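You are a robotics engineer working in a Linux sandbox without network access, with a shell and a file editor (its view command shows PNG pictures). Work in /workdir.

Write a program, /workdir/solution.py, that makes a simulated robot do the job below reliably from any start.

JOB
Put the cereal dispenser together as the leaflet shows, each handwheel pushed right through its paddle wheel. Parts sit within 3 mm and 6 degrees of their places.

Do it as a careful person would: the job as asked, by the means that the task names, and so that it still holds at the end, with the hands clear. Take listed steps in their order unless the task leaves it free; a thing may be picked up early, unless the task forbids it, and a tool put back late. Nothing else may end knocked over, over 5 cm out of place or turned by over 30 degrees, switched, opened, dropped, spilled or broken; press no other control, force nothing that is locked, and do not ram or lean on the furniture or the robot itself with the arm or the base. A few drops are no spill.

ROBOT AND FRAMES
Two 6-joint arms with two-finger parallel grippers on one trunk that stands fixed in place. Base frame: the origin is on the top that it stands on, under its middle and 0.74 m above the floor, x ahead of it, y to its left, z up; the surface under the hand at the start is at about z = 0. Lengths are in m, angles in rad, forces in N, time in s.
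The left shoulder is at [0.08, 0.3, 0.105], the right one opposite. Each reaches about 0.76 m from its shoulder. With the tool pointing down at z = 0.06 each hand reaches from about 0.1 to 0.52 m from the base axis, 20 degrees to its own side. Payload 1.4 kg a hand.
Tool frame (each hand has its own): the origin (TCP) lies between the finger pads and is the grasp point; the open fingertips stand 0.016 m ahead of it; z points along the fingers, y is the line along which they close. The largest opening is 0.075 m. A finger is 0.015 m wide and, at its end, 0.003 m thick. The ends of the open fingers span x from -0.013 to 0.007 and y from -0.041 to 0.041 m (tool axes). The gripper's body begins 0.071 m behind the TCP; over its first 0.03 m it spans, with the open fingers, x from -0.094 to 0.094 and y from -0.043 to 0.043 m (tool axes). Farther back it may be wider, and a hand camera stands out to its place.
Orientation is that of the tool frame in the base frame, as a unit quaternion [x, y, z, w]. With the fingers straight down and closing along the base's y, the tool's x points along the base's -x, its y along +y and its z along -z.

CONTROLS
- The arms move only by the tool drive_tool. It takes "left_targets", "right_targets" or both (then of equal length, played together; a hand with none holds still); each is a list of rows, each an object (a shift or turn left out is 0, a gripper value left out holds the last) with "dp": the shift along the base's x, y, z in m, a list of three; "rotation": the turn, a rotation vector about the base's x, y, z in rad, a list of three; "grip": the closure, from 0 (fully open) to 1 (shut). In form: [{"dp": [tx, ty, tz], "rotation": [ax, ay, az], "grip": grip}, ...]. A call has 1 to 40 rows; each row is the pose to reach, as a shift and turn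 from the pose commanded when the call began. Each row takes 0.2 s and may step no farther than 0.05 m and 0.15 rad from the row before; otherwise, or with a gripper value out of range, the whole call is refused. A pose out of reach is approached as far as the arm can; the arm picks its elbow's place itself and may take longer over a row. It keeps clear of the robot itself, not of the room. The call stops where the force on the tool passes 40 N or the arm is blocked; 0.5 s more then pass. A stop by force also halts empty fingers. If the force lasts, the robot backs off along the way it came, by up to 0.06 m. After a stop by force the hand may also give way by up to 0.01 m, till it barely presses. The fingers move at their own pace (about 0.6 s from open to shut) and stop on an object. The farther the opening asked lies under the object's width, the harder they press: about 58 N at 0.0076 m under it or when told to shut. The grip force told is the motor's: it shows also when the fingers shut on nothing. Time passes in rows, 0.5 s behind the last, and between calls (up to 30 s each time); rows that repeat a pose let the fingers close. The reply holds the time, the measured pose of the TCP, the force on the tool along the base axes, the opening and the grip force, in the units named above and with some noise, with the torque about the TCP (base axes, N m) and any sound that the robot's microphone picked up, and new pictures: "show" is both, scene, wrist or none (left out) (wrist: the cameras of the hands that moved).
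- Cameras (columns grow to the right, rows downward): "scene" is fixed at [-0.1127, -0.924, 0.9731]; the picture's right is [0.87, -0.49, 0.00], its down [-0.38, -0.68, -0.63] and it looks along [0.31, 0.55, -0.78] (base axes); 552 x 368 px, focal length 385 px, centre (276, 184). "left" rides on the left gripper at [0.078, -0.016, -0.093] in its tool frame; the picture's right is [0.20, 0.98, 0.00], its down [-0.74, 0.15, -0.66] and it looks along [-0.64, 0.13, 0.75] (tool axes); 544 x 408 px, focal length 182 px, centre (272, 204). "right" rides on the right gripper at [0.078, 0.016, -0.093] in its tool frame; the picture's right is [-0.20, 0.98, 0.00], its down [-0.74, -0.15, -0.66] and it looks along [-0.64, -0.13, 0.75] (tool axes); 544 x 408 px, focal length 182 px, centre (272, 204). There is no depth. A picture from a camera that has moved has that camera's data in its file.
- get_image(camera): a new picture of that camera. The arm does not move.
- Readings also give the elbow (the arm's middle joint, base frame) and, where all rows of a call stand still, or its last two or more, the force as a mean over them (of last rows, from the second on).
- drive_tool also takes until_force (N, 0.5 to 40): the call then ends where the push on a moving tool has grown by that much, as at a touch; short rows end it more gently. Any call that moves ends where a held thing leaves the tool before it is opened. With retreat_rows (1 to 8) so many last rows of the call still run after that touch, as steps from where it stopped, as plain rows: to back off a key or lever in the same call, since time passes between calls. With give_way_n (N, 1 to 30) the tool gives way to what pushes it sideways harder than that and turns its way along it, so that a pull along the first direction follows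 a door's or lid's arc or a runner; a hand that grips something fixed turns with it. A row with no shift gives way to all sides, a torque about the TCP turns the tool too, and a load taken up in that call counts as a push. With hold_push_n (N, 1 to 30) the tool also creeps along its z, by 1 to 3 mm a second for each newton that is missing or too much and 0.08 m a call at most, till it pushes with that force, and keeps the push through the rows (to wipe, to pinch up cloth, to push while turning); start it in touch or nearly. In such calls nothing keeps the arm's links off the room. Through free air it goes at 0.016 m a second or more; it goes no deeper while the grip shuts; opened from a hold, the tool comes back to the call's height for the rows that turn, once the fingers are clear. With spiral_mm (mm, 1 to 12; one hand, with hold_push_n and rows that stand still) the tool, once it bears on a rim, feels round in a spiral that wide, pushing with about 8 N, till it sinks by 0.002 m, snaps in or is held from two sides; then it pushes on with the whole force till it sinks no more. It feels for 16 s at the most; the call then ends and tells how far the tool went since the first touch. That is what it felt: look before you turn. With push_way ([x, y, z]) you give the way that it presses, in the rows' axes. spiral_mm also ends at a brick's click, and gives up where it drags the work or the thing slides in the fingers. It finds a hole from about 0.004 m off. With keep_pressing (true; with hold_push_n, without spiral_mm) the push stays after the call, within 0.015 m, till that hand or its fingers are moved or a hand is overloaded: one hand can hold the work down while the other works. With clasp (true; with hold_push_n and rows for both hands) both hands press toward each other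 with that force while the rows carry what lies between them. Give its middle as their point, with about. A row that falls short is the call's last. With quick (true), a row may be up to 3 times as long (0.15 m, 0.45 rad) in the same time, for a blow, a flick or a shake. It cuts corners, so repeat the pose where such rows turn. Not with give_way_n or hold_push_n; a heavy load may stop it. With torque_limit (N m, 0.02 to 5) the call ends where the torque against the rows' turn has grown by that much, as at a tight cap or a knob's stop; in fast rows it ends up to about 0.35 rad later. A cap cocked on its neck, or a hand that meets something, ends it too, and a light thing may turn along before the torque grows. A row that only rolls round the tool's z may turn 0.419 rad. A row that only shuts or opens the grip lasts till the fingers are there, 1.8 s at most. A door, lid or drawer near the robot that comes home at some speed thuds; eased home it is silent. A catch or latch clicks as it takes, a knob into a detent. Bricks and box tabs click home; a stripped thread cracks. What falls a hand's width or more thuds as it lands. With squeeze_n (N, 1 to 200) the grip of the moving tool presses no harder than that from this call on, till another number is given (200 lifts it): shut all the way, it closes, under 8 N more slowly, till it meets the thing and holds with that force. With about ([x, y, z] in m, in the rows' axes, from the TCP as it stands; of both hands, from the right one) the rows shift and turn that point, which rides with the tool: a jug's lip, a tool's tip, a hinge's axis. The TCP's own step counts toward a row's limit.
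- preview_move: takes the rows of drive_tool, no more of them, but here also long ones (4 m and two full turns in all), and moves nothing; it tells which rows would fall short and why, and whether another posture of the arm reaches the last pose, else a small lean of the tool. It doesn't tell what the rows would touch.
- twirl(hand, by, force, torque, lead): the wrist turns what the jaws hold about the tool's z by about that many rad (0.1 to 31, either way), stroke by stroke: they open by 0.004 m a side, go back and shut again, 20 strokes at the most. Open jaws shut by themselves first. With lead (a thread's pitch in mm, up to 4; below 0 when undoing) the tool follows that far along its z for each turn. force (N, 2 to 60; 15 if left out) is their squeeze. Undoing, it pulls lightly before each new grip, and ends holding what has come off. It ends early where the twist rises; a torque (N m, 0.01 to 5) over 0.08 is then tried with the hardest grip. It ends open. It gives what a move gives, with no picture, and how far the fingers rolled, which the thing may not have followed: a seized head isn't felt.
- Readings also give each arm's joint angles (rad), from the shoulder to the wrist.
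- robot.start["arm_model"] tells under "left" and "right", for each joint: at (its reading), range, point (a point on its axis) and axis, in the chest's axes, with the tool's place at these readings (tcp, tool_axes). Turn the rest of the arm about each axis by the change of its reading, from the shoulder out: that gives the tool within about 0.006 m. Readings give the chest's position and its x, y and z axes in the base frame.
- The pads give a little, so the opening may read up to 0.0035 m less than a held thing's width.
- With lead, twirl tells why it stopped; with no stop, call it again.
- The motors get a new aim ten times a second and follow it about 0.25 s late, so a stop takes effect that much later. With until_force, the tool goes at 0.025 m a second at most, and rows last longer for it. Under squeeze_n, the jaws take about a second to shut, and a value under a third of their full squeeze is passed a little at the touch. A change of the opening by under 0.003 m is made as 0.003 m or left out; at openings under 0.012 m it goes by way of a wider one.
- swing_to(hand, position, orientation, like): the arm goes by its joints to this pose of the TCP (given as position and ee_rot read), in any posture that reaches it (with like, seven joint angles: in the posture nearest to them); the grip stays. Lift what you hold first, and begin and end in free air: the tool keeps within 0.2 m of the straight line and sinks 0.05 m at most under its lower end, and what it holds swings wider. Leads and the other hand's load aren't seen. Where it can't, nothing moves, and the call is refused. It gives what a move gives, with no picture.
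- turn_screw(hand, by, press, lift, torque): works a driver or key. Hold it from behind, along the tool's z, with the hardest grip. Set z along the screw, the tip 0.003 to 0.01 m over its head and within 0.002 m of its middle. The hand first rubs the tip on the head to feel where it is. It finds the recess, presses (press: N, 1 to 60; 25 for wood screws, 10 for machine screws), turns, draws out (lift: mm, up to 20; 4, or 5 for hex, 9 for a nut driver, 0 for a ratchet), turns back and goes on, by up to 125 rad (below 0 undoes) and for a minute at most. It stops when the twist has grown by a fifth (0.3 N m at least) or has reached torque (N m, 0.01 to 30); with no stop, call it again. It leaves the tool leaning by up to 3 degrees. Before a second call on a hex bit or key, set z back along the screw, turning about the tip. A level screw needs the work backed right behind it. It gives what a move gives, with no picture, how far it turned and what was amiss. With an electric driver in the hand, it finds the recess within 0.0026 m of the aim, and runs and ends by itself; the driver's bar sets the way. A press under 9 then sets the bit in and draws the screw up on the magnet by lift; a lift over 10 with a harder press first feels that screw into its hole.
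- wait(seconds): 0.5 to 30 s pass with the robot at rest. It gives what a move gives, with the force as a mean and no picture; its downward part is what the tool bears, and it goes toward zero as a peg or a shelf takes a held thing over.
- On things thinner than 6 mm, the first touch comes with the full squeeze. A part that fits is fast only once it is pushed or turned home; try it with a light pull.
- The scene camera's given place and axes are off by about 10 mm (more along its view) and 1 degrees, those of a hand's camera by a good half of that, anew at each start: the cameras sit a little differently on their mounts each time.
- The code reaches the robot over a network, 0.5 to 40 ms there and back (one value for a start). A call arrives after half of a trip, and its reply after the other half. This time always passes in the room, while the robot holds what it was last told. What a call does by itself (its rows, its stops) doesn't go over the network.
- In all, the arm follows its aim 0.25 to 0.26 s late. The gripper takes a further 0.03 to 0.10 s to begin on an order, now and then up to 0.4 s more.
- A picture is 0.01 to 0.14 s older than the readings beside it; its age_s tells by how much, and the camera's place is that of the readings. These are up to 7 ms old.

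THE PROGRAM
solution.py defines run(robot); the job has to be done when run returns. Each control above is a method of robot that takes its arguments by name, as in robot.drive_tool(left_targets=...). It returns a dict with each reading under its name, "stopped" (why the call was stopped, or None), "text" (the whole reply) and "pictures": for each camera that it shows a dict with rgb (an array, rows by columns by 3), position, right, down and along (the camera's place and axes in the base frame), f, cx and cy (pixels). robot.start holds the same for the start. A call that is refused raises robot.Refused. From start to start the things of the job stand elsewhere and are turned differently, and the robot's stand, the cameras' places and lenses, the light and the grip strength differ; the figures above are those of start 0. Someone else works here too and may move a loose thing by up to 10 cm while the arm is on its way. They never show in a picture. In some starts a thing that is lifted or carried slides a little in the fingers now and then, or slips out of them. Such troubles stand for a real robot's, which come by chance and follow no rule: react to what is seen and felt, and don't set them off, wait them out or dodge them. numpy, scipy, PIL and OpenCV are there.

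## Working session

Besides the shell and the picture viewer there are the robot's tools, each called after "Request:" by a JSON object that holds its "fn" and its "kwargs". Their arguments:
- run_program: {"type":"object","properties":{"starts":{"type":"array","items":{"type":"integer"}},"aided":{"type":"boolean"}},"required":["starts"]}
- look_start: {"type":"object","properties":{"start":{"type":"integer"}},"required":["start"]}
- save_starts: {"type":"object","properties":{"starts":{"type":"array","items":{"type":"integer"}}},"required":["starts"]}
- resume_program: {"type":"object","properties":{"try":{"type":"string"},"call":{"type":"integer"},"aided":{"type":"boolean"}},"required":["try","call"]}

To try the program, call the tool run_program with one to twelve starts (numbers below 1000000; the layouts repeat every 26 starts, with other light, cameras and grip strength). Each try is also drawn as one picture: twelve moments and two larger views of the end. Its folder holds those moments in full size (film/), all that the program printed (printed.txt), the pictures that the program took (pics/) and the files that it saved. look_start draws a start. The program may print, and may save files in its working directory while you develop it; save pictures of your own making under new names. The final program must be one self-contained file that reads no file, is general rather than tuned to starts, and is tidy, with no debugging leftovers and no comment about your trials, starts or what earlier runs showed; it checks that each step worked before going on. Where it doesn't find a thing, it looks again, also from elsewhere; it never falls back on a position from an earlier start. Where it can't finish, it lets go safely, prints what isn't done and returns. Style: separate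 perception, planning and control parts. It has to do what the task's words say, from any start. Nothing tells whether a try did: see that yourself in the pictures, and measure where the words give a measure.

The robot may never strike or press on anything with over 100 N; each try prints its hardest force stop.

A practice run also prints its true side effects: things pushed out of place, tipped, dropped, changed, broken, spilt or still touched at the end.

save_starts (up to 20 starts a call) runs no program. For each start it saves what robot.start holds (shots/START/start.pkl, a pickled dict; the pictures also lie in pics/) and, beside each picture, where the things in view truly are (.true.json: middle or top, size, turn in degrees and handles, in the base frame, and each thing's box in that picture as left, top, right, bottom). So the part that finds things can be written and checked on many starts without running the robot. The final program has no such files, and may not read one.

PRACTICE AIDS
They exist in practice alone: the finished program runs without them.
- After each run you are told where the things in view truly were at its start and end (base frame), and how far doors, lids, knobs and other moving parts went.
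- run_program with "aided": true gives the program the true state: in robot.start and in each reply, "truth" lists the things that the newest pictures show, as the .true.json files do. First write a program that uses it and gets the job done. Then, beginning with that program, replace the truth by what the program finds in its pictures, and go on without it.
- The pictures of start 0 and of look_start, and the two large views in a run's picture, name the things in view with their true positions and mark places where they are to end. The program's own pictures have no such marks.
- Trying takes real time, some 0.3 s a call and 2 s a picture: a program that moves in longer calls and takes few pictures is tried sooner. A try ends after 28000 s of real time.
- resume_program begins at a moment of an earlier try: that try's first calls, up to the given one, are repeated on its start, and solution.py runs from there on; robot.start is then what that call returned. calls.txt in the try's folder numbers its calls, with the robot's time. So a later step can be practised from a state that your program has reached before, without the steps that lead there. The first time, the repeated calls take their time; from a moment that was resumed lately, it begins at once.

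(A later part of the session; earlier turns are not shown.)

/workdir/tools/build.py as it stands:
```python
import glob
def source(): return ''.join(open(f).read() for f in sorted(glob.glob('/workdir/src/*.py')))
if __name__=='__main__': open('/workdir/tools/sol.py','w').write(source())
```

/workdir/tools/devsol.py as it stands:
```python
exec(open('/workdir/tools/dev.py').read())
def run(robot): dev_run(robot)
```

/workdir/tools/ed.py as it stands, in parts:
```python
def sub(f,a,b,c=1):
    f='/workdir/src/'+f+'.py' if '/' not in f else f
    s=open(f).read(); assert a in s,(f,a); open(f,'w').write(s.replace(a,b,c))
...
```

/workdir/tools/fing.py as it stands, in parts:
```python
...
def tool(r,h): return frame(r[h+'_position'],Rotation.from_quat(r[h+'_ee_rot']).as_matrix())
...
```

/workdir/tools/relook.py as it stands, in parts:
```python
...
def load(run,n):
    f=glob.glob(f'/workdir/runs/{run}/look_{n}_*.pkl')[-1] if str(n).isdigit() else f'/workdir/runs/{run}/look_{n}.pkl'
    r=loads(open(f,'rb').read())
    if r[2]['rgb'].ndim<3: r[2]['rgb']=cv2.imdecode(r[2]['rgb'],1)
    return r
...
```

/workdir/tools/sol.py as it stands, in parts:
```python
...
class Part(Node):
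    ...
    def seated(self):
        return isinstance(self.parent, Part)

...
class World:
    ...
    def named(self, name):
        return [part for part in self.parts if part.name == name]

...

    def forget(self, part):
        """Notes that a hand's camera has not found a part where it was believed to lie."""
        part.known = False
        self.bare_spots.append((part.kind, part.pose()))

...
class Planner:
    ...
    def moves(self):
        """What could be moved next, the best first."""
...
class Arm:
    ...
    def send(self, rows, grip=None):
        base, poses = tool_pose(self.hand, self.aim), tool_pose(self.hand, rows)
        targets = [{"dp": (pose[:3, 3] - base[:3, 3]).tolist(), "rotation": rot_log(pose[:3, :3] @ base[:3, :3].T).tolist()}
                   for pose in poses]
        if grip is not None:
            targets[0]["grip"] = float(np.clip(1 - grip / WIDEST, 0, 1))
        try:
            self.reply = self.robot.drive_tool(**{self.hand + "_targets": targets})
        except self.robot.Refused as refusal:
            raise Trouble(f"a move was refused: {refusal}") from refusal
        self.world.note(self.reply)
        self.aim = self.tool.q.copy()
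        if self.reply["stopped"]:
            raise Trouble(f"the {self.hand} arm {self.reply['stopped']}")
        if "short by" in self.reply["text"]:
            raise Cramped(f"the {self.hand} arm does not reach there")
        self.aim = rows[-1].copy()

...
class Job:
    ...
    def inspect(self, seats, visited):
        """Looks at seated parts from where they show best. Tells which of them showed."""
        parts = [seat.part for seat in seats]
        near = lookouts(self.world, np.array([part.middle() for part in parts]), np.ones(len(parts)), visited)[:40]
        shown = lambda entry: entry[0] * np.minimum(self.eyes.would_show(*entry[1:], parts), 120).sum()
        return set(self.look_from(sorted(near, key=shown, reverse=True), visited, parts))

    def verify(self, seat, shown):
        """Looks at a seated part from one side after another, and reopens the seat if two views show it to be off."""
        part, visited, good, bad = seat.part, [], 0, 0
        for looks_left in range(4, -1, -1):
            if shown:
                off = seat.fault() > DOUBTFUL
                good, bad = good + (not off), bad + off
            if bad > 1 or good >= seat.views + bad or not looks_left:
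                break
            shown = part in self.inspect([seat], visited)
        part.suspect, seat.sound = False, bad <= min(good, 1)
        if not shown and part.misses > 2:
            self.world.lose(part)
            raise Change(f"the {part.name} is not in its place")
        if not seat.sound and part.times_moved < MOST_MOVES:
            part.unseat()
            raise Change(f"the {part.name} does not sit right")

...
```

```bash
cd /workdir; sed -n 215,533p src/k_plan.py
```

```text
def present_body(world, hand, opening=0.0):
    """An arm, with what it holds, in the room as it is now."""
    tool, idle = world.tools[hand], world.tools[other(hand)]
    room = Room(world.layout(), world.rests + arm_boxes(idle.hand, idle.joints()))
    load = [carry(part.local, part.kind.skin) for part in world.known() if part.parent is tool]
    return Body(tool, room, max(opening, tool.opening), *load)


class Planner:
    def __init__(self, world):
        self.world, self.seats = world, leaflet_seats(world)
        self.stand = self.seats[0].support.part
        self.site = self.reviewed = None

    def open_seats(self):
        return [seat for seat in self.seats if not seat.taken()]

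    def room(self, layout, hand):
        return Room(layout, self.world.rests + arm_boxes(other(hand), PARKED[other(hand)]))

    def holds(self, part, place, layout, taking, grasps=None):
        """For each hand, the best hold for each grasp."""
        return {hand: holds(self.world, hand, part, place, self.room({**layout, part: place.pose}, hand),
                            list(part.kind.grasps_at(place.pose) if grasps is None else grasps[hand]), taking) for hand in SIDES}

    def source(self, part, layout):
        """Where a part is. One that hangs in its seat has to come out by the seat's way, and the stand is not lifted."""
        if part is self.stand:
            return Place(layout[part], 0 * UP)
        for seat in self.seats:
            place = seat.place()
            if seat.part.kind is part.kind and seat.support.taken() and apart(place.pose, layout[part]) < seat.depth + 0.02:
                return Place(layout[part], place.way, place.supports)
        return Place(layout[part])

    def present_hold(self, part):
        """How a part is held now, in the form in which holds are planned."""
        grasp = Grasp(inverse(part.local), part.grasp.width, part.grasp.opening, margins=0.4)
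        hold = Hold(part.parent.hand, grasp, Place(part.pose()), part.parent.pose(), 0 * UP, 0.0)
        return {hold.hand: {grasp: hold}, other(hold.hand): {}}

    def as_held(self, move):
        """The hold at the end of a move, now that the part is in the fingers, or None if it is not possible."""
        place = move.seat.place() if move.seat else move.put.place
        puts = self.holds(move.part, place, self.world.layout(), False, self.present_hold(move.part))
        return next(iter(puts[move.put.hand].values()), None)

    def pushes(self, seat):
        """The hands and tool poses with which a seated handwheel can be pushed, the best first."""
        layout, outward, ranked = self.world.layout(), seat.direction(), []
        tools = seat.pose() @ at(0, KNOB_FACE + 5) @ turned(Rotation.random(3000, np.random.default_rng(0)).as_matrix()) @ at(z=-10)
        tools = tools[(tools[:, :3, 2] @ outward < 0) & (tools[:, 2, 2] < -0.1)]
        for hand, tool in self.world.tools.items():
            body = Body(tool, self.room({p: pose for p, pose in layout.items() if p is not seat.part}, hand), PUSH_OPENING)
            touches = touching(hand, seat, tools)
            q = joints_for(hand, np.stack([shifted(touches, gap * outward) for gap in (0, STAND_OFF / 2, STAND_OFF)]))
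            spare, gap = body.spare(q).min(0), body.clearance(q.reshape(-1, 6), seat.place().supports).reshape(3, -1).min(0)
            costs = 2 * ramp(spare, 0.25, LEAST_ROOM) ** 2 + 3 * ramp(gap, 0.025, LEAST_GAP) ** 2 + tools[:, :3, 2] @ outward + 0.05 * q[0, :, 5] ** 2
            ranked += [(costs[k], body, q[2, k], touches[k]) for k in np.flatnonzero((spare > LEAST_ROOM) & (gap > LEAST_GAP))]
        for _, body, front, touch in sorted(ranked, key=lambda entry: entry[0])[:8]:
            if Route(body, PARKED[body.hand], front).find(rounds=1) is not None:
                yield body.hand, touch

    def nudges(self, seat, lengthwise):
        """Hands and tool paths, in a tray's axes, that push two opposite walls of it from inside, the best first."""
        layout, ranked = {p: pose for p, pose in self.world.layout().items() if p is not seat.part}, []
        turn, reach, lean = (ACROSS, 97.5, 24 * DEG) if lengthwise else (at(), 37.5, 14 * DEG)
        tips = np.array([at(0, side * reach, height, rot_x(side * lean))
                         for side, height in ((0, 36), (0, 10), (1, 9), (0, 10), (-1, 9), (0, 10), (0, 36))])
        for hand, tool in self.world.tools.items():
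            body = Body(tool, self.room(layout, hand), PUSH_OPENING)
            for grasp in (g for flip in turns(rot_z, 2) for g in pinches(flip, 0, 0, 0, range(-40, 41, 10))):
                path = turn @ tips @ grasp.pose
                q = joints_for(hand, seat.pose() @ path)
                spare, gap = body.spare(q).min(), body.clearance(q, seat.place().supports).min()
                if spare > LEAST_ROOM and gap > LEAST_GAP / 2:
                    cost = grasp.cost + 2 * ramp(spare, 0.25, LEAST_ROOM) ** 2 + 3 * ramp(gap, 0.012, 0) ** 2
                    ranked.append((cost + np.abs(q[0] - tool.joints()) @ LEVERS, hand, path))
        return [(hand, path) for _, hand, path in sorted(ranked, key=lambda entry: entry[0])]

    def direct(self, part, goal, layout, seat=None):
        if part.held():
            takes = self.present_hold(part)
            puts = self.holds(part, goal, layout, False, takes)
            return [Move(part, takes[hand][grasp], put, seat) for hand in SIDES for grasp, put in puts[hand].items()]
        puts = self.holds(part, goal, layout, False)
        takes = self.holds(part, self.source(part, layout), layout, True, puts)
        moves = [Move(part, take, puts[hand][grasp], seat) for hand in SIDES for grasp, take in takes[hand].items()]
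        return sorted(moves, key=lambda move: move.cost)

    def layout_before(self, seat, layout, site=None):
        """How things will stand when it is this seat's turn."""
        earlier = self.seats[:self.seats.index(seat)]
        moved = {} if site is None else {self.stand: site}
        return {**layout, **moved, **{s.part: s.pose(site) for s in earlier if site is not None or not s.taken()}}

    def spots(self, part, layout, keep_free):
        """Poses in which the part can lie on the table, and a cost for how near they are to other things.

        Parts that are left out of the layout could be cleared away, at a cost.
        """
        kind = part.kind
        lies = kind.lies[:1] + [kind.nearest_lie(part.pose())] * int(kind.tipped(part.pose()))
        step = (10 if kind.radius > 0.1 else 22.5) * DEG
        poses = np.concatenate([frame(TABLE_SPOTS, rot_z(kind.headings(lie, step))).reshape(-1, 4, 4) @ lie for lie in lies])
        fixed = [box for hand in SIDES for box in arm_boxes(hand, PARKED[hand])]
        room = Room({p: pose for p, pose in layout.items() if p is not part}, self.world.rests + fixed + keep_free)
        gaps = room.floor_gaps(carry(poses, kind.skin)).min(1)
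        poses, costs = poses[gaps > SPACING], 2.5 * ramp(gaps[gaps > SPACING], 0.06, SPACING) ** 2
        for p, pose in self.world.layout().items():
            if p not in layout and p is not part:
                costs += 2 * (Room({p: pose}, []).floor_gaps(carry(poses, kind.skin)).min(1) < SPACING + 0.01)
        return poses, costs

    def keep_free(self, part):
        """The table around the stand, where no part is to be set down; tall ones keep farther off."""
        margin = 45 if part.kind.middle[2] > 0.05 else 5
        here, site = self.stand.pose(), self.seats[0].support.pose(self.site)
        return [(here @ at(z=10), (145, 67, 10)), (site @ at(0, -margin, 10), (140 + margin, 62 + 2 * margin, 10))]

    def rough_costs(self, part, poses, partners, taking):
        """The least cost at each pose, by reach alone, of a hold together with its partner at the other end."""
        best = np.full(len(poses), np.inf)
        for hand, paired in partners.items():
            grasps = sorted(paired, key=lambda grasp: paired[grasp].cost)[:10]
            near = np.flatnonzero(norm((poses[:, :3, 3] - arm_root(hand))[:, :2]) < 0.62)
            for rows in np.array_split(near, len(near) // 200 + 1) if grasps and len(near) else []:
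                costs = reaches(self.world, hand, part.kind, Place(poses[rows]), grasps, taking)[1].min(-1)
                best[rows] = np.minimum(best[rows], (costs + [paired[g].cost for g in grasps]).min(-1))
        return best

    def set_aside(self, seat, layout, keep_free=()):
        """Moves that lay a part on the table where it can be taken to its seat from, the best first."""
        part = seat.part
        if part.times_moved >= MOST_MOVES and not part.held():
            return []
        source = Place(part.pose()) if part.held() else self.source(part, layout)
        takes = self.present_hold(part) if part.held() else self.holds(part, source, layout, True)
        later = self.layout_before(seat, layout, self.site)
        finals = self.holds(part, seat.place(self.site), later, False)
        poses, costs = self.spots(part, layout, self.keep_free(part) + list(keep_free))
        costs += 2 * apart(poses, source.pose) + 2 * apart(poses, seat.pose(self.site))
        costs[(apart(poses, source.pose) < 0.03) & (angle_between(poses, source.pose) < 15 * DEG) & (not part.held())] = np.inf
        totals = costs + self.rough_costs(part, poses, takes, False)
        totals[np.isfinite(totals)] += self.rough_costs(part, poses[np.isfinite(totals)], finals, True)
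        moves = []
        for _ in range(120):
            k = np.argmin(totals) if len(totals) else None
            if k is None or totals[k] > min([move.cost + 0.3 for move in moves], default=1e9):
                break
            totals[(apart(poses, poses[k]) < 0.03) & (angle_between(poses, poses[k]) < 12 * DEG)] += 0.5
            totals[k], spot = np.inf, Place(poses[k])
            again = self.holds(part, spot, later, True, finals)
            onward = min((Move(part, hold, finals[hand][grasp]) for hand in SIDES for grasp, hold in again[hand].items()),
                         key=lambda move: move.cost, default=None)
            for hand, puts in self.holds(part, spot, layout, False, takes).items() if onward else []:
                for grasp, put in puts.items():
                    moves.append(Move(part, takes[hand][grasp], put, onward=onward.take))
                    moves[-1].cost += onward.cost + costs[k]
        return sorted(moves, key=lambda move: move.cost)

    def lay_down(self, part):
        """Moves that only get a held part safely onto the table."""
        layout, takes = self.world.layout(), self.present_hold(part)
        poses, costs = self.spots(part, layout, [])
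        costs += 3 * apart(poses, part.pose()) + self.rough_costs(part, poses, takes, False)
        for pose in poses[np.argsort(costs)[:40]]:
            for hand, puts in self.holds(part, Place(pose), layout, False, takes).items():
                yield from (Move(part, takes[hand][grasp], put) for grasp, put in puts.items())

    def site_cost(self, site, takers, bound=np.inf):
        """How awkward the rest of the job is with the stand at this site; a part may have to change hands first."""
        total = 0.0
        for seat in self.open_seats()[::-1]:
            if total < bound:
                found = self.holds(seat.part, seat.place(site), self.layout_before(seat, {}, site), False)
                total += min([hold.cost + 6 * max(hold.cost - 1.2, 0) + 2.5 * (hand not in takers[seat])
                              for hand in SIDES for hold in found[hand].values()] + [UNREACHABLE])
        return total

    def in_the_way(self, site, layout):
        """The seats whose parts lie where the stand would pass on its way to the site."""
        sweep = Room({}, [(blend(self.stand.pose(), site, share) @ at(z=10), (140, 62, 10)) for share in (0.3, 0.65, 1.0)], fixed=False)
        return [seat for seat in self.open_seats() if seat.part in layout
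                and sweep.gaps(carry(layout[seat.part], seat.part.kind.skin) * [1, 1, 0]).min() < 0.012]

    def choose_site(self, layout):
        """Where the stand should be for the hands to work on it with ease, or None if it may as well stay."""
        here = self.stand.pose()
        takers = {seat: [hand for hand, found in self.holds(seat.part, Place(seat.part.pose()), {}, True).items() if found]
                  for seat in self.open_seats()}
        least, best = self.site_cost(here, takers) - 2.5, None
        sites = SITES[Room({}, self.world.rests).floor_gaps(carry(SITES, self.stand.kind.skin)).min(1) > 0.012]
        efforts = [20 * apart(site, here) + 6 * angle_between(site, here) + 2 * len(self.in_the_way(site, layout)) for site in sites]
        for k in np.argsort(efforts)[:60]:
            cost = efforts[k] + self.site_cost(sites[k], takers, least - efforts[k] - 1)
            if cost < least - 1:
                least, best = cost + 0.7, sites[k]
        return best

    def shift_stand(self, layout):
        """Moves that bring the stand to a handy site, or clear its way there."""
        here = self.stand.pose()
        is_at = lambda pose: pose is not None and apart(here, pose) < 0.015 and angle_between(here, pose) < 5 * DEG
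        if self.stand.times_moved >= MOST_MOVES:
            self.site = None
        elif not is_at(self.reviewed):
            self.reviewed, self.site = here, self.choose_site(layout)
        if self.site is not None and not is_at(self.site):
            blockers, slide = self.in_the_way(self.site, layout), Place(self.site, 0 * UP)
            for seat in blockers:
                yield from self.set_aside(seat, layout)[:3]
            if blockers:
                yield from self.make_way(self.set_aside(blockers[0], self.bare(blockers[0].part)))
            else:
                yield from self.direct(self.stand, slide, layout)[:4]
                yield from self.make_way(self.direct(self.stand, slide, self.bare(self.stand)))
            self.reviewed = None
        self.site = None

    def bare(self, part):
        """The layout without the loose parts but this one."""
        loose = [seat.part for seat in self.open_seats() if seat.part is not part]
        return {p: pose for p, pose in self.world.layout().items() if p not in loose}

    def hinders(self, other, move):
        """Whether a loose part keeps a move from being made."""
        layout = {**self.bare(move.part), other: other.pose()}
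        gap = Room({other: other.pose()}, []).floor_gaps(carry(move.put.place.pose, move.part.kind.skin)).min()
        return (move.onward and gap < SPACING + 0.002) or not all(
            holds(self.world, hold.hand, move.part, hold.place, self.room({**layout, move.part: hold.place.pose}, hold.hand),
                  [hold.grasp], hold is not move.put) for hold in (move.take, move.put, move.onward) if hold)

    def make_way(self, wanted):
        """Moves that clear away what hinders one of the wanted moves, the one that is least hindered first."""
        layout = self.world.layout()
        hindered = [([seat for seat in self.open_seats() if seat.part in layout and seat.part is not move.part
                      and self.hinders(seat.part, move)], move) for move in wanted[:10]]
        for seats, move in sorted(hindered, key=lambda entry: len(entry[0]) + 9 * (not entry[0]))[:3]:
            half = np.abs(move.part.kind.skin).max(0) / MM + 60
            for seat in seats:
                yield from self.set_aside(seat, layout, [(hold.place.pose, half) for hold in (move.take, move.put)])[:2]

    def will_be_blocked(self, seat, layout):
        """Whether the growing dispenser would keep the hands from a part that is needed later."""
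        later = self.layout_before(seat, layout)
        if self.direct(seat.part, seat.place(), later):
            return False
        takes = self.holds(seat.part, self.source(seat.part, layout), later, True)
        return min([hold.cost for hand in SIDES for hold in takes[hand].values()], default=UNREACHABLE) > 3.5

    def moves(self):
        """What could be moved next, the best first."""
        layout, seats = self.world.layout(), self.open_seats()
        first = seats[0]
        for seat in seats:
            if seat.part.held():
                if seat is first and self.stand.known and not seat.upset():
                    yield from (move for move in self.direct(seat.part, seat.place(), layout, seat) if move.put.cost < 5)
                yield from self.set_aside(seat, layout)[:8]
                yield from self.lay_down(seat.part)
                return
        if not (first.part.known and self.stand.known):
            return
        yield from self.shift_stand(layout)
        for seat in seats[1:]:
            if seat.part.known and self.will_be_blocked(seat, layout):
                yield from self.set_aside(seat, layout)[:3]
        direct = self.direct(first.part, first.place(), layout, first)
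        yield from (move for move in direct if move.cost < 6)
        yield from sorted(self.set_aside(first, layout) + direct, key=lambda move: move.cost + 2 * (move.seat is None))[:8]
        bare = self.bare(first.part)
        yield from self.make_way(self.direct(first.part, first.place(), bare, first))
        yield from self.make_way(self.set_aside(first, bare))

    def has_routes(self, move):
        part, tool, layout = move.part, self.world.tools[move.put.hand], self.world.layout()
        joints = lambda hold, shift: joints_for(tool.hand, shifted(hold.tool, shift))
        goal, rounds = joints(move.put, move.put.place.way), 3 if move.seat else 1
        if part.held():
            return Route(present_body(self.world, tool.hand), tool.joints(), goal).find() is not None
        empty = Body(tool, self.room(layout, tool.hand), move.take.grasp.opening)
        laden = Body(tool, self.room({p: pose for p, pose in layout.items() if p is not part}, tool.hand), move.take.grasp.width,
                     carry(inverse(move.take.tool) @ move.take.place.pose, part.kind.skin))
        return ((part is self.stand or Route(laden, joints(move.take, move.take.place.way), goal).find(rounds) is not None)
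                and Route(empty, PARKED[tool.hand], joints(move.take, move.take.back)).find(rounds=1) is not None)

    def next_move(self):
        """The best move that the arms find their way for; with none at the usual margins, narrower ones are tried."""
        for self.world.caution in (1.0, 0.45):
            for move in filter(self.has_routes, islice(self.moves(), 40)):
                return move
        return None


def showing(world, hand, poses, points):
    """How well, from 0 to 1, each of some points shows to a hand's camera past the open fingers, from each tool pose."""
    mount, balls = world.cameras[hand].local, gripper_balls(hand, WIDEST)[:FINGER_COUNT + 11]
    seen, centres = carry(inverse(poses @ mount), points), carry(inverse(mount), balls[:, :3])
    hidden = np.any(unit(seen) @ unit(centres).T > np.cos((balls[:, 3] + 6 * MM) / norm(centres)), -1)
    return ramp(unit(seen)[..., 2], 0.6, 0.85) * np.minimum(0.25 / norm(seen), 1) * ~hidden


def lookouts(world, points, weights, visited):
    """Hands and tool poses from which to look at weighted points, the best first; what has been looked at counts less."""
    ranked = []
    for hand, pose in visited:
        weights = weights * (1 - 0.8 * showing(world, hand, pose, points))
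    for hand, tool in world.tools.items():
        body = Body(tool, Room(world.layout(), arm_boxes(other(hand), PARKED[other(hand)])), WIDEST)
        q = np.concatenate([posture(hand, azimuth * DEG, *LOOKOUTS.T) for azimuth in range(-110, 111, 15)])
        q = np.concatenate([q + [0, 0, 0, 0, lean, roll] for lean, roll in ((0, 0), (0, -1.2), (0, 1.2), (-0.5, 0), (0.5, 0))])
        poses = tool_pose(hand, q[(tool.spare(q) > 0.1) & (body.clearance(q) > 0.03)])
        merits = showing(world, hand, poses, points) ** 2 @ weights
        for earlier_hand, earlier in visited:
            merits *= ramp(apart(poses @ world.cameras[hand].local, earlier @ world.cameras[earlier_hand].local), -0.02, 0.2)
        ranked += [(merit, hand, pose) for merit, pose in zip(merits, poses)]
    return sorted(ranked, key=lambda entry: -entry[0])
```

```bash
cd /workdir; cat > tools/kick_exp.py <<'E'
import pickle,numpy as np
def rows_of(n):
    f=open('/workdir/runs/086_start383/moves.pkl','rb')
    while True:
        m,kw,r=pickle.load(f)
        if m==n: return kw
def tell(r):
    print([l for l in r['text'].split('\n') if 'heard' in l],r['right_position'],r['right_contact_force'])
    for t in r.get('truth') or []:
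        if any(k in t['name'] for k in ('hopper','chute','bridge','stand','handwheel')) and 'lid' not in t['name']: print('  ',t['name'],t['centre'],t['yaw'],t['tilt'],t['foot_top_z'])
def go(robot,k):
    rows=rows_of(477)['right_targets'][:k]
    tell(robot.drive_tool(right_targets=rows,show='both'))
    robot.wait(seconds=2); tell(robot.get_image(camera='scene'))
E
python3 - <<'E'
exec(open('/workdir/tools/kick_exp.py').read())
for r in rows_of(477)['right_targets']: print((np.array(r['dp'])*1000).round(1),(np.array(r['rotation'])*57.3).round(1))
E
cat > solution.py <<'E'
exec(open('/workdir/tools/kick_exp.py').read())
def run(robot): go(robot,5)
E
```

```text
[-3.9 -0.6 -1.7] [-0.5  2.  -1.4]
[ 5.9  0.4 -4.2] [ 0.5 -2.3  1.4]
[-3.2 -0.4 -5.4] [-0.5  2.  -1.5]
[ 6.5  0.6 -8.2] [ 0.5 -2.2  1.4]
[-3.  -0.3 -8.6] [-0.5  2.1 -1.5]
[ 7.2  0.7 -9.7] [ 0.6 -2.5  1.6]
[-3.2 -0.3 -8.6] [-0.5  2.2 -1.5]
[ 6.   0.6 -9.6] [ 0.5 -1.9  1.3]
[-1.9 -0.2 -8.8] [-0.4  1.6 -1.1]
[ 4.7  0.5 -9.5] [ 0.3 -1.3  0.9]
[ 1.8  0.3 -9.2] [ 0.1  0.  -0. ]
```

Request:
{"fn": "resume_program", "kwargs": {"try": "086_start383", "call": 476, "aided": true}}

```text
start 383: the program crashed; ended at 1020 s after 3 calls; force stops 0; side effects: cd hopper1 is still touched; picture: runs/087_start383/film.png
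truly, at the start (base frame, m): dispenser stand middle [0.218, -0.192, 0.065], turned -88.0 degrees; crumb tray middle [0.272, -0.694, 0.01], turned -27.0 degrees; dispenser bridge middle [0.282, 0.272, 0.006], turned 7.0 degrees; dispenser chute middle [0.2, 0.014, 0.033], turned -97.0 degrees; paddle wheel middle [0.137, 0.1, 0.019], turned -86.0 degrees; orange handwheel middle [0.217, 0.162, 0.017], turned -90.0 degrees; cereal hopper middle [0.364, -0.02, 0.065], turned -81.0 degrees; orange hopper lid middle [0.392, 0.125, 0.016], turned -86.0 degrees; dispenser chute middle [0.248, -0.392, 0.033], turned -82.0 degrees; paddle wheel middle [0.163, -0.395, 0.019], turned -77.0 degrees; green handwheel middle [0.217, -0.562, 0.017], turned -90.0 degrees; cereal hopper middle [0.371, -0.38, 0.065], turned -107.0 degrees; green hopper lid middle [0.356, -0.518, 0.016], turned -79.0 degrees; dispenser leaflet middle [0.585, 0.17, 0.133], turned -86.0 degrees
truly, at the end (base frame, m): dispenser stand middle [0.289, -0.164, 0.065], turned -84.0 degrees; crumb tray middle [0.288, -0.165, 0.026], turned 96.0 degrees; dispenser bridge middle [0.289, -0.164, 0.116], turned -84.0 degrees; dispenser chute middle [0.284, -0.104, 0.139], turned -84.0 degrees; paddle wheel middle [0.284, -0.104, 0.157], turned -84.0 degrees; orange handwheel middle [0.273, -0.105, 0.157], turned 101.0 degrees; cereal hopper middle [0.284, -0.104, 0.231], turned -84.0 degrees; orange hopper lid middle [0.121, 0.001, 0.016], turned 180.0 degrees; dispenser chute middle [0.296, -0.223, 0.139], turned -84.0 degrees; paddle wheel middle [0.295, -0.222, 0.157], turned -84.0 degrees; green handwheel middle [0.285, -0.223, 0.157], turned -85.0 degrees; cereal hopper middle [0.296, -0.222, 0.235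], turned -83.0 degrees; green hopper lid middle [0.356, -0.518, 0.016], turned -79.0 degrees
[] [0.3006, -0.2659, 0.2892] [-2.7, -2.1, -6.2]
   dispenser stand [0.289, -0.164, 0.065] -84.0 0 [0.0, 0.13]
   dispenser bridge [0.289, -0.164, 0.116] -84.0 0 [0.11, 0.122]
   dispenser chute [0.284, -0.104, 0.139] -84.0 0 [0.106, 0.172]
   orange handwheel [0.273, -0.105, 0.157] 101.0 91 [0.135, 0.179]
   cereal hopper [0.284, -0.104, 0.231] -84.0 0 [0.166, 0.296]
   dispenser chute [0.296, -0.222, 0.139] -84.0 0 [0.106, 0.172]
   green handwheel [0.285, -0.223, 0.157] -85.0 91 [0.136, 0.178]
   cereal hopper [0.296, -0.222, 0.235] -83.0 1 [0.17, 0.301]
Traceback (most recent call last):
  File "solution.py", line 2, in run
    def run(robot): go(robot,5)
                    ~~^^^^^^^^^
  File "<string>", line 14, in go
  File "<string>", line 8, in tell
KeyError: 'right_position'
```

```bash
cd /workdir; sed -i "s/,r\['right_position'\],r\['right_contact_force'\]/,r.get('right_position'),r.get('right_contact_force')/" tools/kick_exp.py
cat > solution.py <<'E'
exec(open('/workdir/tools/kick_exp.py').read())
def run(robot): go(robot,7)
E
```

```text
(no output)
```

Request:
{"fn": "resume_program", "kwargs": {"try": "086_start383", "call": 476, "aided": true}}

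```text
start 383: the program ran to its end; ended at 1021 s after 3 calls; force stops 0; side effects: cd hopper1 is still touched; picture: runs/088_start383/film.png
truly, at the start (base frame, m): dispenser stand middle [0.218, -0.192, 0.065], turned -88.0 degrees; crumb tray middle [0.272, -0.694, 0.01], turned -27.0 degrees; dispenser bridge middle [0.282, 0.272, 0.006], turned 7.0 degrees; dispenser chute middle [0.2, 0.014, 0.033], turned -97.0 degrees; paddle wheel middle [0.137, 0.1, 0.019], turned -86.0 degrees; orange handwheel middle [0.217, 0.162, 0.017], turned -90.0 degrees; cereal hopper middle [0.364, -0.02, 0.065], turned -81.0 degrees; orange hopper lid middle [0.392, 0.125, 0.016], turned -86.0 degrees; dispenser chute middle [0.248, -0.392, 0.033], turned -82.0 degrees; paddle wheel middle [0.163, -0.395, 0.019], turned -77.0 degrees; green handwheel middle [0.217, -0.562, 0.017], turned -90.0 degrees; cereal hopper middle [0.371, -0.38, 0.065], turned -107.0 degrees; green hopper lid middle [0.356, -0.518, 0.016], turned -79.0 degrees; dispenser leaflet middle [0.585, 0.17, 0.133], turned -86.0 degrees
truly, at the end (base frame, m): dispenser stand middle [0.289, -0.164, 0.065], turned -84.0 degrees; crumb tray middle [0.288, -0.165, 0.026], turned 96.0 degrees; dispenser bridge middle [0.289, -0.164, 0.116], turned -84.0 degrees; dispenser chute middle [0.284, -0.104, 0.139], turned -84.0 degrees; paddle wheel middle [0.284, -0.104, 0.157], turned -84.0 degrees; orange handwheel middle [0.273, -0.105, 0.157], turned 101.0 degrees; cereal hopper middle [0.284, -0.104, 0.231], turned -84.0 degrees; orange hopper lid middle [0.121, 0.001, 0.016], turned 180.0 degrees; dispenser chute middle [0.296, -0.223, 0.139], turned -84.0 degrees; paddle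 wheel middle [0.295, -0.222, 0.157], turned -84.0 degrees; green handwheel middle [0.285, -0.223, 0.157], turned -85.0 degrees; cereal hopper middle [0.297, -0.222, 0.235], turned -83.0 degrees; green hopper lid middle [0.356, -0.518, 0.016], turned -79.0 degrees
[] [0.3006, -0.2664, 0.2892] [-1.6, -1.2, -7.2]
   dispenser stand [0.289, -0.164, 0.065] -84.0 0 [0.0, 0.13]
   dispenser bridge [0.289, -0.164, 0.116] -84.0 0 [0.11, 0.122]
   dispenser chute [0.284, -0.104, 0.139] -84.0 0 [0.106, 0.172]
   orange handwheel [0.273, -0.105, 0.157] 101.0 91 [0.135, 0.179]
   cereal hopper [0.284, -0.104, 0.231] -84.0 0 [0.166, 0.296]
   dispenser chute [0.296, -0.223, 0.139] -84.0 0 [0.106, 0.172]
   green handwheel [0.285, -0.223, 0.157] -85.0 91 [0.135, 0.179]
   cereal hopper [0.296, -0.222, 0.235] -83.0 1 [0.17, 0.301]
[] None None
   dispenser stand [0.289, -0.164, 0.065] -84.0 0 [0.0, 0.13]
   dispenser bridge [0.289, -0.164, 0.116] -84.0 0 [0.11, 0.122]
   dispenser chute [0.284, -0.104, 0.139] -84.0 0 [0.106, 0.172]
   orange handwheel [0.273, -0.105, 0.157] 101.0 91 [0.135, 0.179]
   cereal hopper [0.284, -0.104, 0.231] -84.0 0 [0.166, 0.296]
   dispenser chute [0.296, -0.223, 0.139] -84.0 0 [0.106, 0.172]
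   green handwheel [0.285, -0.223, 0.157] -85.0 91 [0.135, 0.179]
   cereal hopper [0.297, -0.222, 0.235] -83.0 1 [0.17, 0.301]
```

```bash
cd /workdir; cat > solution.py <<'E'
exec(open('/workdir/tools/kick_exp.py').read())
def run(robot): go(robot,11)
E
```

```text
(no output)
```

Request:
{"fn": "resume_program", "kwargs": {"try": "086_start383", "call": 476, "aided": true}}

```text
start 383: the program ran to its end; ended at 1022 s after 3 calls; force stops 0; side effects: cd hopper1 is still touched; picture: runs/089_start383/film.png
truly, at the start (base frame, m): dispenser stand middle [0.218, -0.192, 0.065], turned -88.0 degrees; crumb tray middle [0.272, -0.694, 0.01], turned -27.0 degrees; dispenser bridge middle [0.282, 0.272, 0.006], turned 7.0 degrees; dispenser chute middle [0.2, 0.014, 0.033], turned -97.0 degrees; paddle wheel middle [0.137, 0.1, 0.019], turned -86.0 degrees; orange handwheel middle [0.217, 0.162, 0.017], turned -90.0 degrees; cereal hopper middle [0.364, -0.02, 0.065], turned -81.0 degrees; orange hopper lid middle [0.392, 0.125, 0.016], turned -86.0 degrees; dispenser chute middle [0.248, -0.392, 0.033], turned -82.0 degrees; paddle wheel middle [0.163, -0.395, 0.019], turned -77.0 degrees; green handwheel middle [0.217, -0.562, 0.017], turned -90.0 degrees; cereal hopper middle [0.371, -0.38, 0.065], turned -107.0 degrees; green hopper lid middle [0.356, -0.518, 0.016], turned -79.0 degrees; dispenser leaflet middle [0.585, 0.17, 0.133], turned -86.0 degrees
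truly, at the end (base frame, m): dispenser stand middle [0.289, -0.164, 0.065], turned -84.0 degrees; crumb tray middle [0.288, -0.165, 0.026], turned 96.0 degrees; dispenser bridge middle [0.289, -0.164, 0.116], turned -84.0 degrees; dispenser chute middle [0.284, -0.104, 0.139], turned -84.0 degrees; paddle wheel middle [0.284, -0.104, 0.157], turned -84.0 degrees; orange handwheel middle [0.273, -0.105, 0.157], turned 101.0 degrees; cereal hopper middle [0.284, -0.104, 0.231], turned -84.0 degrees; orange hopper lid middle [0.121, 0.001, 0.016], turned 180.0 degrees; dispenser chute middle [0.296, -0.223, 0.139], turned -84.0 degrees; paddle wheel middle [0.295, -0.222, 0.157], turned -83.0 degrees; green handwheel middle [0.285, -0.223, 0.157], turned -84.0 degrees; cereal hopper middle [0.296, -0.223, 0.235], turned -82.0 degrees; green hopper lid middle [0.356, -0.518, 0.016], turned -79.0 degrees
[] [0.3004, -0.2675, 0.2889] [0.5, 0.8, -0.6]
   dispenser stand [0.289, -0.164, 0.065] -84.0 0 [0.0, 0.13]
   dispenser bridge [0.289, -0.164, 0.116] -84.0 0 [0.11, 0.122]
   dispenser chute [0.284, -0.104, 0.139] -84.0 0 [0.106, 0.172]
   orange handwheel [0.273, -0.105, 0.157] 101.0 91 [0.135, 0.179]
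   cereal hopper [0.284, -0.104, 0.231] -84.0 0 [0.166, 0.296]
   dispenser chute [0.296, -0.223, 0.139] -84.0 0 [0.106, 0.172]
   green handwheel [0.285, -0.223, 0.157] -84.0 91 [0.135, 0.179]
   cereal hopper [0.296, -0.223, 0.235] -82.0 0 [0.17, 0.3]
[] None None
   dispenser stand [0.289, -0.164, 0.065] -84.0 0 [0.0, 0.13]
   dispenser bridge [0.289, -0.164, 0.116] -84.0 0 [0.11, 0.122]
   dispenser chute [0.284, -0.104, 0.139] -84.0 0 [0.106, 0.172]
   orange handwheel [0.273, -0.105, 0.157] 101.0 91 [0.135, 0.179]
   cereal hopper [0.284, -0.104, 0.231] -84.0 0 [0.166, 0.296]
   dispenser chute [0.296, -0.223, 0.139] -84.0 0 [0.106, 0.172]
   green handwheel [0.285, -0.223, 0.157] -84.0 91 [0.135, 0.179]
   cereal hopper [0.296, -0.223, 0.235] -82.0 0 [0.17, 0.3]
```

```bash
cd /workdir; for k in ch ho; do echo $k; cat runs/0[78]*/log.txt 2>/dev/null | grep "END $k " | awk '{print $NF}' | sort -n | awk '{a[NR]=$1} END{print NR, a[int(NR*.5)], a[int(NR*.9)], a[int(NR*.97)], a[NR-5],a[NR-4],a[NR-3],a[NR-2],a[NR-1],a[NR]}'; done; cat tools/ed.py; cat tools/sm
```

```text
ch
108 0.22 0.43 0.47 0.46 0.47 0.51 0.53 0.58 9.00
ho
108 0.40 9.00 9.00 9.00 9.00 9.00 9.00 9.00 9.00
def sub(f,a,b,c=1):
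    f='/workdir/src/'+f+'.py' if '/' not in f else f
    s=open(f).read(); assert a in s,(f,a); open(f,'w').write(s.replace(a,b,c))
def cut(f,a,b,new):
    """replace from the start of a up to (not including) b"""
    f='/workdir/src/'+f+'.py'; s=open(f).read(); i=s.index(a); j=s.index(b,i+1) if b else len(s); open(f,'w').write(s[:i]+new+s[j:])
#!/bin/bash
# sm run : one summary per start
for d in /workdir/runs/$1*; do echo "== $(basename $d) $(tail -1 $d/log.txt | cut -c1-10)"; python3 - $d <<'P'
import sys,re
out=[];end=[]
for l in open(sys.argv[1]+'/log.txt'):
    w=l.split()
    if len(w)<3: continue
    if w[2]=='MOVE':
        m=re.match(r'.*MOVE (.*) (left|right) \S+ (seat)?',l); out.append(''.join(x[0] for x in m[1].split()) if ' ' in m[1] else m[1][:2]); out[-1]+=('' if m[3] else '>')+m[2][0].upper()
    elif w[2] in('TROUBLE','STOPPING'): out.append('\n  !%s %s\n '%(w[0],l.split(w[2])[1].split(' T [')[0].strip()[:100]))
    elif w[2]=='FINISHED': out.append('FIN')
    elif w[2]=='END':
        v=[float(x) for x in l.split('[')[1].split(']')[0].split()]; e=sum(x*x for x in v)**.5; end.append('%s%.1f'%(w[3],e)+('/'+w[-1] if float(w[-1])>.7 else ''))
txt=' '.join(out).split('\n'); res=[]; last=None; n=0
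for t in txt:
    key=re.sub(r'!\d+ ','',t).strip()
    if t.strip().startswith('!'):
        if key==last: n+=1; res[-1]=first+' x%d'%(n+1); continue
        last=key; n=0; first=t; res.append(t)
    elif len(t.split())>1 or not res: res.append(t); last=None
print(' '+'\n'.join(res)); print('  END',' '.join(end))
P
grep -v "^Trying" $d/printed.txt | tail -3 | cut -c1-200; done
```

```bash
cd /workdir; grep "END ho " runs/0[78]*/log.txt | grep "9.00" | cut -c1-120
exec_py() { python3 - ; }
python3 - <<'E'
exec(open('/workdir/tools/ed.py').read())
sub('f_world','''    def forget(self, part):''','''    def hear_fall(self):
        """What has landed with a thud may have been one of the towers on the bridge, or may have struck one."""
        for part in self.named("chute") + self.named("hopper"):
            part.suspect |= part.seated()

    def forget(self, part):''')
sub('m_control','''        self.aim = self.tool.q.copy()
        if self.reply["stopped"]:''','''        self.aim = self.tool.q.copy()
        if "thud" in self.reply["text"]:
            self.world.hear_fall()
        if self.reply["stopped"]:''')
E
python3 tools/build.py; tools/rs 086_start383 490 3; cat >> solution.py <<'E'
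_l=loads
def loads(b):
    o=_l(b)
    if isinstance(o,Job): o.world.hear_fall()
    return o
E
sed -i 's/,3)/,30)/' solution.py; cat solution.py
```

```text
runs/071_start350/log.txt:447   975 END ho [ 503.5  144.4 -183. ] yaw 26.0 tilt 90 bel 9.00
runs/071_start350/log.txt:447   975 END ho [ 167.7  -14.9 -166. ] yaw -11.0 tilt 0 bel 9.00
runs/072_start350/log.txt:449   979 END ho [ 503.5  144.4 -183. ] yaw 26.0 tilt 90 bel 9.00
runs/072_start350/log.txt:449   979 END ho [ 167.7  -14.9 -166. ] yaw -11.0 tilt 0 bel 9.00
runs/073_start361/log.txt:504  1239 END ho [ 200.5  203.9 -183. ] yaw 32.0 tilt 90 bel 9.00
runs/073_start361/log.txt:504  1239 END ho [ 372.5 -222.6 -166. ] yaw -11.0 tilt 0 bel 9.00
runs/073_start362/log.txt:3273  7612 END ho [-148.9   41.1 -166. ] yaw -8.0 tilt 0 bel 9.00
runs/073_start362/log.txt:3273  7612 END ho [-268.9   41.1 -166. ] yaw -8.0 tilt 0 bel 9.00
runs/073_start363/log.txt:1040  3147 END ho [-266.2   -0.6 -170. ] yaw 9.0 tilt 74 bel 9.00
runs/073_start363/log.txt:1040  3147 END ho [ 162.4    6.2 -166. ] yaw -8.0 tilt 0 bel 9.00
runs/073_start365/log.txt:1291  3818 END ho [ -93.   118.4 -178. ] yaw -30.0 tilt 70 bel 9.00
runs/073_start365/log.txt:1291  3818 END ho [ 150.4  132.  -166. ] yaw -32.0 tilt 0 bel 9.00
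runs/073_start366/log.txt:883  2205 END ho [-186.1  176.1 -171. ] yaw -4.0 tilt 52 bel 9.00
runs/073_start366/log.txt:883  2205 END ho [ 171.3   77.  -166. ] yaw -36.0 tilt 0 bel 9.00
runs/073_start367/log.txt:573  1474 END ho [  15.9  282.9 -183. ] yaw 3.0 tilt 90 bel 9.00
runs/073_start367/log.txt:573  1474 END ho [ 211.2  104.3 -166. ] yaw 10.0 tilt 0 bel 9.00
runs/073_start369/log.txt:499  1109 END ho [-297.1 -134.5 -183. ] yaw -8.0 tilt 90 bel 9.00
runs/073_start369/log.txt:499  1109 END ho [ 101.8  144.4 -166. ] yaw 17.0 tilt 0 bel 9.00
runs/083_start374/log.txt:358   812 END ho [ 266.    99.4 -166. ] yaw 9.0 tilt 0 bel 9.00
runs/083_start374/log.txt:358   812 END ho [-281.3   16.6 -166. ] yaw 12.0 tilt 0 bel 9.00
exec(open('/workdir/tools/dev.py').read())
def run(robot): dev_run(robot,('086_start383',490),30)
_l=loads
def loads(b):
    o=_l(b)
    if isinstance(o,Job): o.world.hear_fall()
    return o
```

Request:
{"fn": "resume_program", "kwargs": {"try": "086_start383", "call": 490, "aided": true}}

```text
start 383: the program ran to its end; ended at 1856 s after 258 calls; force stops 0; side effects: none; picture: runs/090_start383/film.png
truly, at the start (base frame, m): dispenser stand middle [0.218, -0.192, 0.065], turned -88.0 degrees; crumb tray middle [0.272, -0.694, 0.01], turned -27.0 degrees; dispenser bridge middle [0.282, 0.272, 0.006], turned 7.0 degrees; dispenser chute middle [0.2, 0.014, 0.033], turned -97.0 degrees; paddle wheel middle [0.137, 0.1, 0.019], turned -86.0 degrees; orange handwheel middle [0.217, 0.162, 0.017], turned -90.0 degrees; cereal hopper middle [0.364, -0.02, 0.065], turned -81.0 degrees; orange hopper lid middle [0.392, 0.125, 0.016], turned -86.0 degrees; dispenser chute middle [0.248, -0.392, 0.033], turned -82.0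 degrees; paddle wheel middle [0.163, -0.395, 0.019], turned -77.0 degrees; green handwheel middle [0.217, -0.562, 0.017], turned -90.0 degrees; cereal hopper middle [0.371, -0.38, 0.065], turned -107.0 degrees; green hopper lid middle [0.356, -0.518, 0.016], turned -79.0 degrees; dispenser leaflet middle [0.585, 0.17, 0.133], turned -86.0 degrees
truly, at the end (base frame, m): dispenser stand middle [0.289, -0.164, 0.065], turned -84.0 degrees; crumb tray middle [0.288, -0.165, 0.026], turned 96.0 degrees; dispenser bridge middle [0.289, -0.164, 0.116], turned -84.0 degrees; dispenser chute middle [0.178, -0.126, 0.029], turned -70.0 degrees; paddle wheel middle [0.204, -0.116, 0.028], turned -51.0 degrees; orange handwheel middle [0.113, -0.154, 0.017], turned -33.0 degrees; cereal hopper middle [0.023, -0.139, 0.048], turned 42.0 degrees; orange hopper lid middle [0.296, -0.103, 0.138], turned 97.0 degrees; dispenser chute middle [0.295, -0.223, 0.139], turned -84.0 degrees; paddle wheel middle [0.296, -0.223, 0.157], turned -84.0 degrees; green handwheel middle [0.285, -0.224, 0.157], turned -84.0 degrees; cereal hopper middle [0.296, -0.223, 0.231], turned -83.0 degrees; green hopper lid middle [0.356, -0.518, 0.016], turned -79.0 degrees
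Not done, or not in its place: orange lid, green lid.
```

```bash
cd /workdir; tools/sm 090; grep -v "glide\|misfit\|grip\|circle" runs/090_start383/log.txt | head -70 | cut -c1-170
```

```text
== 090_start383 748  1856 
 olR 
  !557 the orange lid is not in its place
  !744 the hands find no way to put the orange lid in
  END tr1.4 br0.0 ch119.3 ch0.7 pawh119.4 pawh1.0 orha217.8 grha0.7 ho119.4 ho1.0 orli167.5/9.00 grli417.0/9.00
Not done, or not in its place: orange lid, green lid.
490     0 CHECKPOINT 
490     0   verify ch False 0.12
492  1052  look right  !ch 0.06/85 !orha 0.02/48 !ho 0.11/222
495  1068  look left  !ch 0.19/34 !orha 0.00/12 !ho 0.21/18
497  1072  look left  !ch 0.02/60 !orha 0.01/36 !ho 0.07/258
500  1086  look right  !ch 0.01/52 !orha 0.02/35 !ho 0.18/82
500  1086   verify ch False 0.31
502  1089  look right  !ch 0.04/41 !orha 0.01/37 ch 0.44/42 !ho 0.17/244
502  1089   verify ho False 0.15
505  1102  look left  !ch 0.02/53 !orha 0.01/34 !ho 0.06/233
509  1116  look right  !ch 0.06/84 !orha 0.02/48 !ho 0.14/219
512  1132  look left  !orha 0.06/6 ho 0.37/201
514  1137  look left  !orha 0.02/32 !ho 0.21/237
514  1137   verify ho False 0.12
516  1139  look left  ho 0.48/191 !orha 0.02/32 !ho 0.20/237
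519  1150  look right  ho 0.38/268 !orha 0.02/28 !ho 0.23/183
519  1150 MOVE orange lid right 2.7 seat [ 65. -14. 150.   1.  60. -29.] [ 51. -15.  81.  68. 112.  21.] plan 8s
521  1158  look right  orli 0.43/202 !ho 0.00/19
523  1161  look right  orli 0.33/369
528  1173  look right  orli 0.43/324
530  1177  look scene  !orha 0.04/10
531  1177  look right  !st 0.00/0 !orha 0.00/0 orli 0.45/324 !ho 0.21/261
533  1181  look right  !st 0.00/0 !orha 0.00/0 orli 0.48/323
536  1186  look right  !orha 0.00/0 orli 0.41/258
538  1190  look right  !orha 0.00/0 orli 0.49/324
540  1193  look right  !orha 0.00/0 orli 0.41/250
542  1196  look right  !orha 0.00/0 orli 0.40/249
547  1202  look right  !orli 0.03/309
547  1202   verify orli False 0.00
549  1206  look right  !orha 0.03/18 !orli 0.02/234
552  1218  look left  !orha 0.04/37 !orli 0.01/117 !ho 0.10/171
554  1222  look left  !orha 0.00/0 !orli 0.04/125
557  1235  look right  !orha 0.00/0 !orli 0.01/292
557  1235 TROUBLE the orange lid is not in its place T [-59.9  13.3 138. ] yaw 181 tilt 0 z [0.122, 0.154] bel [ -0. -14. 167.] st [0.289, -0.164]
558  1235  look scene  !orha 0.40/9
558  1235 CHECKPOINT 
561  1248  look left  !orha 0.05/32
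563  1251  look left  !orha 0.00/12
566  1266  look right  !orha 0.08/35
569  1281 FOUND orange lid left [ 410. -445.   16.] T [-59.9  13.3 138. ] yaw 181 tilt 0 z [0.122, 0.154] bel [ 355.   73. -121.] st [0.289, -0.164]
569  1281  look left  !orha 0.02/8 +orli 0.44/19
570  1281  look scene  !orha 0.00/0
570  1281   verify ch False 0.11
574  1296  look right  !ch 0.06/63 !orha 0.13/47 !ho 0.15/215
577  1310  look left  !ch 0.18/42 !orha 0.06/29 !ho 0.20/104
579  1314  look left  !ch 0.06/44 !orha 0.02/12 !orli 0.09/48 !ho 0.11/27
582  1328 LOST orange lid right [ 410. -445.   16.] T [-59.9  13.3 138. ] yaw 181 tilt 0 z [0.122, 0.154] bel [ 355.   73. -121.] st [0.289, -0.164]
582  1328  look right  !ch 0.03/42 !orha 0.08/35 !orli 0.01/75 !ho 0.25/78
582  1328   verify ch False 0.34
584  1336  look right  !orha 0.03/28 ch 0.50/82 !ho 0.17/183
584  1336   verify ho False 0.26
587  1347  look left  !orha 0.02/32 !ho 0.15/267
590  1361  look right  !orha 0.12/47 !ho 0.15/215
593  1376  look left  !orha 0.08/33 !ho 0.18/239
595  1382  look left  !orha 0.02/6 ho 0.37/207
595  1382   verify ho False 0.12
597  1388  look left  ho 0.49/188 !orha 0.08/32 !ho 0.20/238
600  1399  look right  ho 0.42/268 !orha 0.02/27 !ho 0.17/187
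602  1405  look right  !orha 0.01/45 !orli 0.06/204 !ho 0.22/88
605  1417  look left  !orha 0.04/38 !orli 0.01/124 !ho 0.13/155
607  1421  look left  !orha 0.01/7 !orli 0.02/125
608  1421  look scene  !orha 0.00/0
608  1421 CHECKPOINT 
611  1432  look right  !orha 0.00/0
614  1442  look left  !orha 0.05/31
616  1446  look left  !orha 0.01/12
619  1460  look right  !orha 0.08/35 !ho 0.18/83
620  1460  look scene  !orha 0.27/9
623  1475  look left  !orha 0.07/12 !ho 0.33/9
625  1480  look left  !orha 0.18/23 !ho 0.10/175
```

```bash
cd /workdir; python3 - <<'E'
exec(open('/workdir/tools/ed.py').read())
sub('p_job','''        part, visited, good, bad = seat.part, [], 0, 0
''','''        part, visited, good, bad, absent = seat.part, [], 0, 0, 0
''')
sub('p_job','''            shown = part in self.inspect([seat], visited)
        part.suspect, seat.sound = False, bad <= min(good, 1)
        if not shown and part.misses > 2:''','''            part.belied = False
            shown = part in self.inspect([seat], visited)
            absent += part.belied
        part.suspect, seat.sound = False, bad <= min(good, 1)
        if not shown and max(part.misses, absent) > 2:''')
E
python3 tools/build.py
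```

```text
(no output)
```

Request:
{"fn": "resume_program", "kwargs": {"try": "086_start383", "call": 490, "aided": true}}

```text
start 383: the program ran to its end; ended at 1727 s after 206 calls; force stops 0; side effects: none; picture: runs/091_start383/film.png
truly, at the start (base frame, m): dispenser stand middle [0.218, -0.192, 0.065], turned -88.0 degrees; crumb tray middle [0.272, -0.694, 0.01], turned -27.0 degrees; dispenser bridge middle [0.282, 0.272, 0.006], turned 7.0 degrees; dispenser chute middle [0.2, 0.014, 0.033], turned -97.0 degrees; paddle wheel middle [0.137, 0.1, 0.019], turned -86.0 degrees; orange handwheel middle [0.217, 0.162, 0.017], turned -90.0 degrees; cereal hopper middle [0.364, -0.02, 0.065], turned -81.0 degrees; orange hopper lid middle [0.392, 0.125, 0.016], turned -86.0 degrees; dispenser chute middle [0.248, -0.392, 0.033], turned -82.0 degrees; paddle wheel middle [0.163, -0.395, 0.019], turned -77.0 degrees; green handwheel middle [0.217, -0.562, 0.017], turned -90.0 degrees; cereal hopper middle [0.371, -0.38, 0.065], turned -107.0 degrees; green hopper lid middle [0.356, -0.518, 0.016], turned -79.0 degrees; dispenser leaflet middle [0.585, 0.17, 0.133], turned -86.0 degrees
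truly, at the end (base frame, m): dispenser stand middle [0.289, -0.164, 0.065], turned -84.0 degrees; crumb tray middle [0.288, -0.165, 0.026], turned 96.0 degrees; dispenser bridge middle [0.289, -0.164, 0.116], turned -84.0 degrees; dispenser chute middle [0.165, -0.131, 0.043], turned -64.0 degrees; orange handwheel middle [0.098, -0.153, 0.031], turned 157.0 degrees; cereal hopper middle [0.059, -0.103, 0.048], turned -142.0 degrees; orange hopper lid middle [0.122, 0.003, 0.016], turned 179.0 degrees; dispenser chute middle [0.295, -0.223, 0.139], turned -84.0 degrees; paddle wheel middle [0.296, -0.223, 0.157], turned -83.0 degrees; green handwheel middle [0.285, -0.224, 0.157], turned -84.0 degrees; cereal hopper middle [0.296, -0.223, 0.231], turned -83.0 degrees; green hopper lid middle [0.356, -0.518, 0.016], turned -79.0 degrees
Not done, or not in its place: chute, paddle wheel, orange handwheel, hopper, orange lid, green lid.
```

```bash
cd /workdir; python3 tools/build.py; cp tools/devsol.py solution.py; rm -rf old/src091; cp -r src old/src091; df -h /workdir | tail -1
```

```text
/dev/vda        252G   29G   53G  35% /
```

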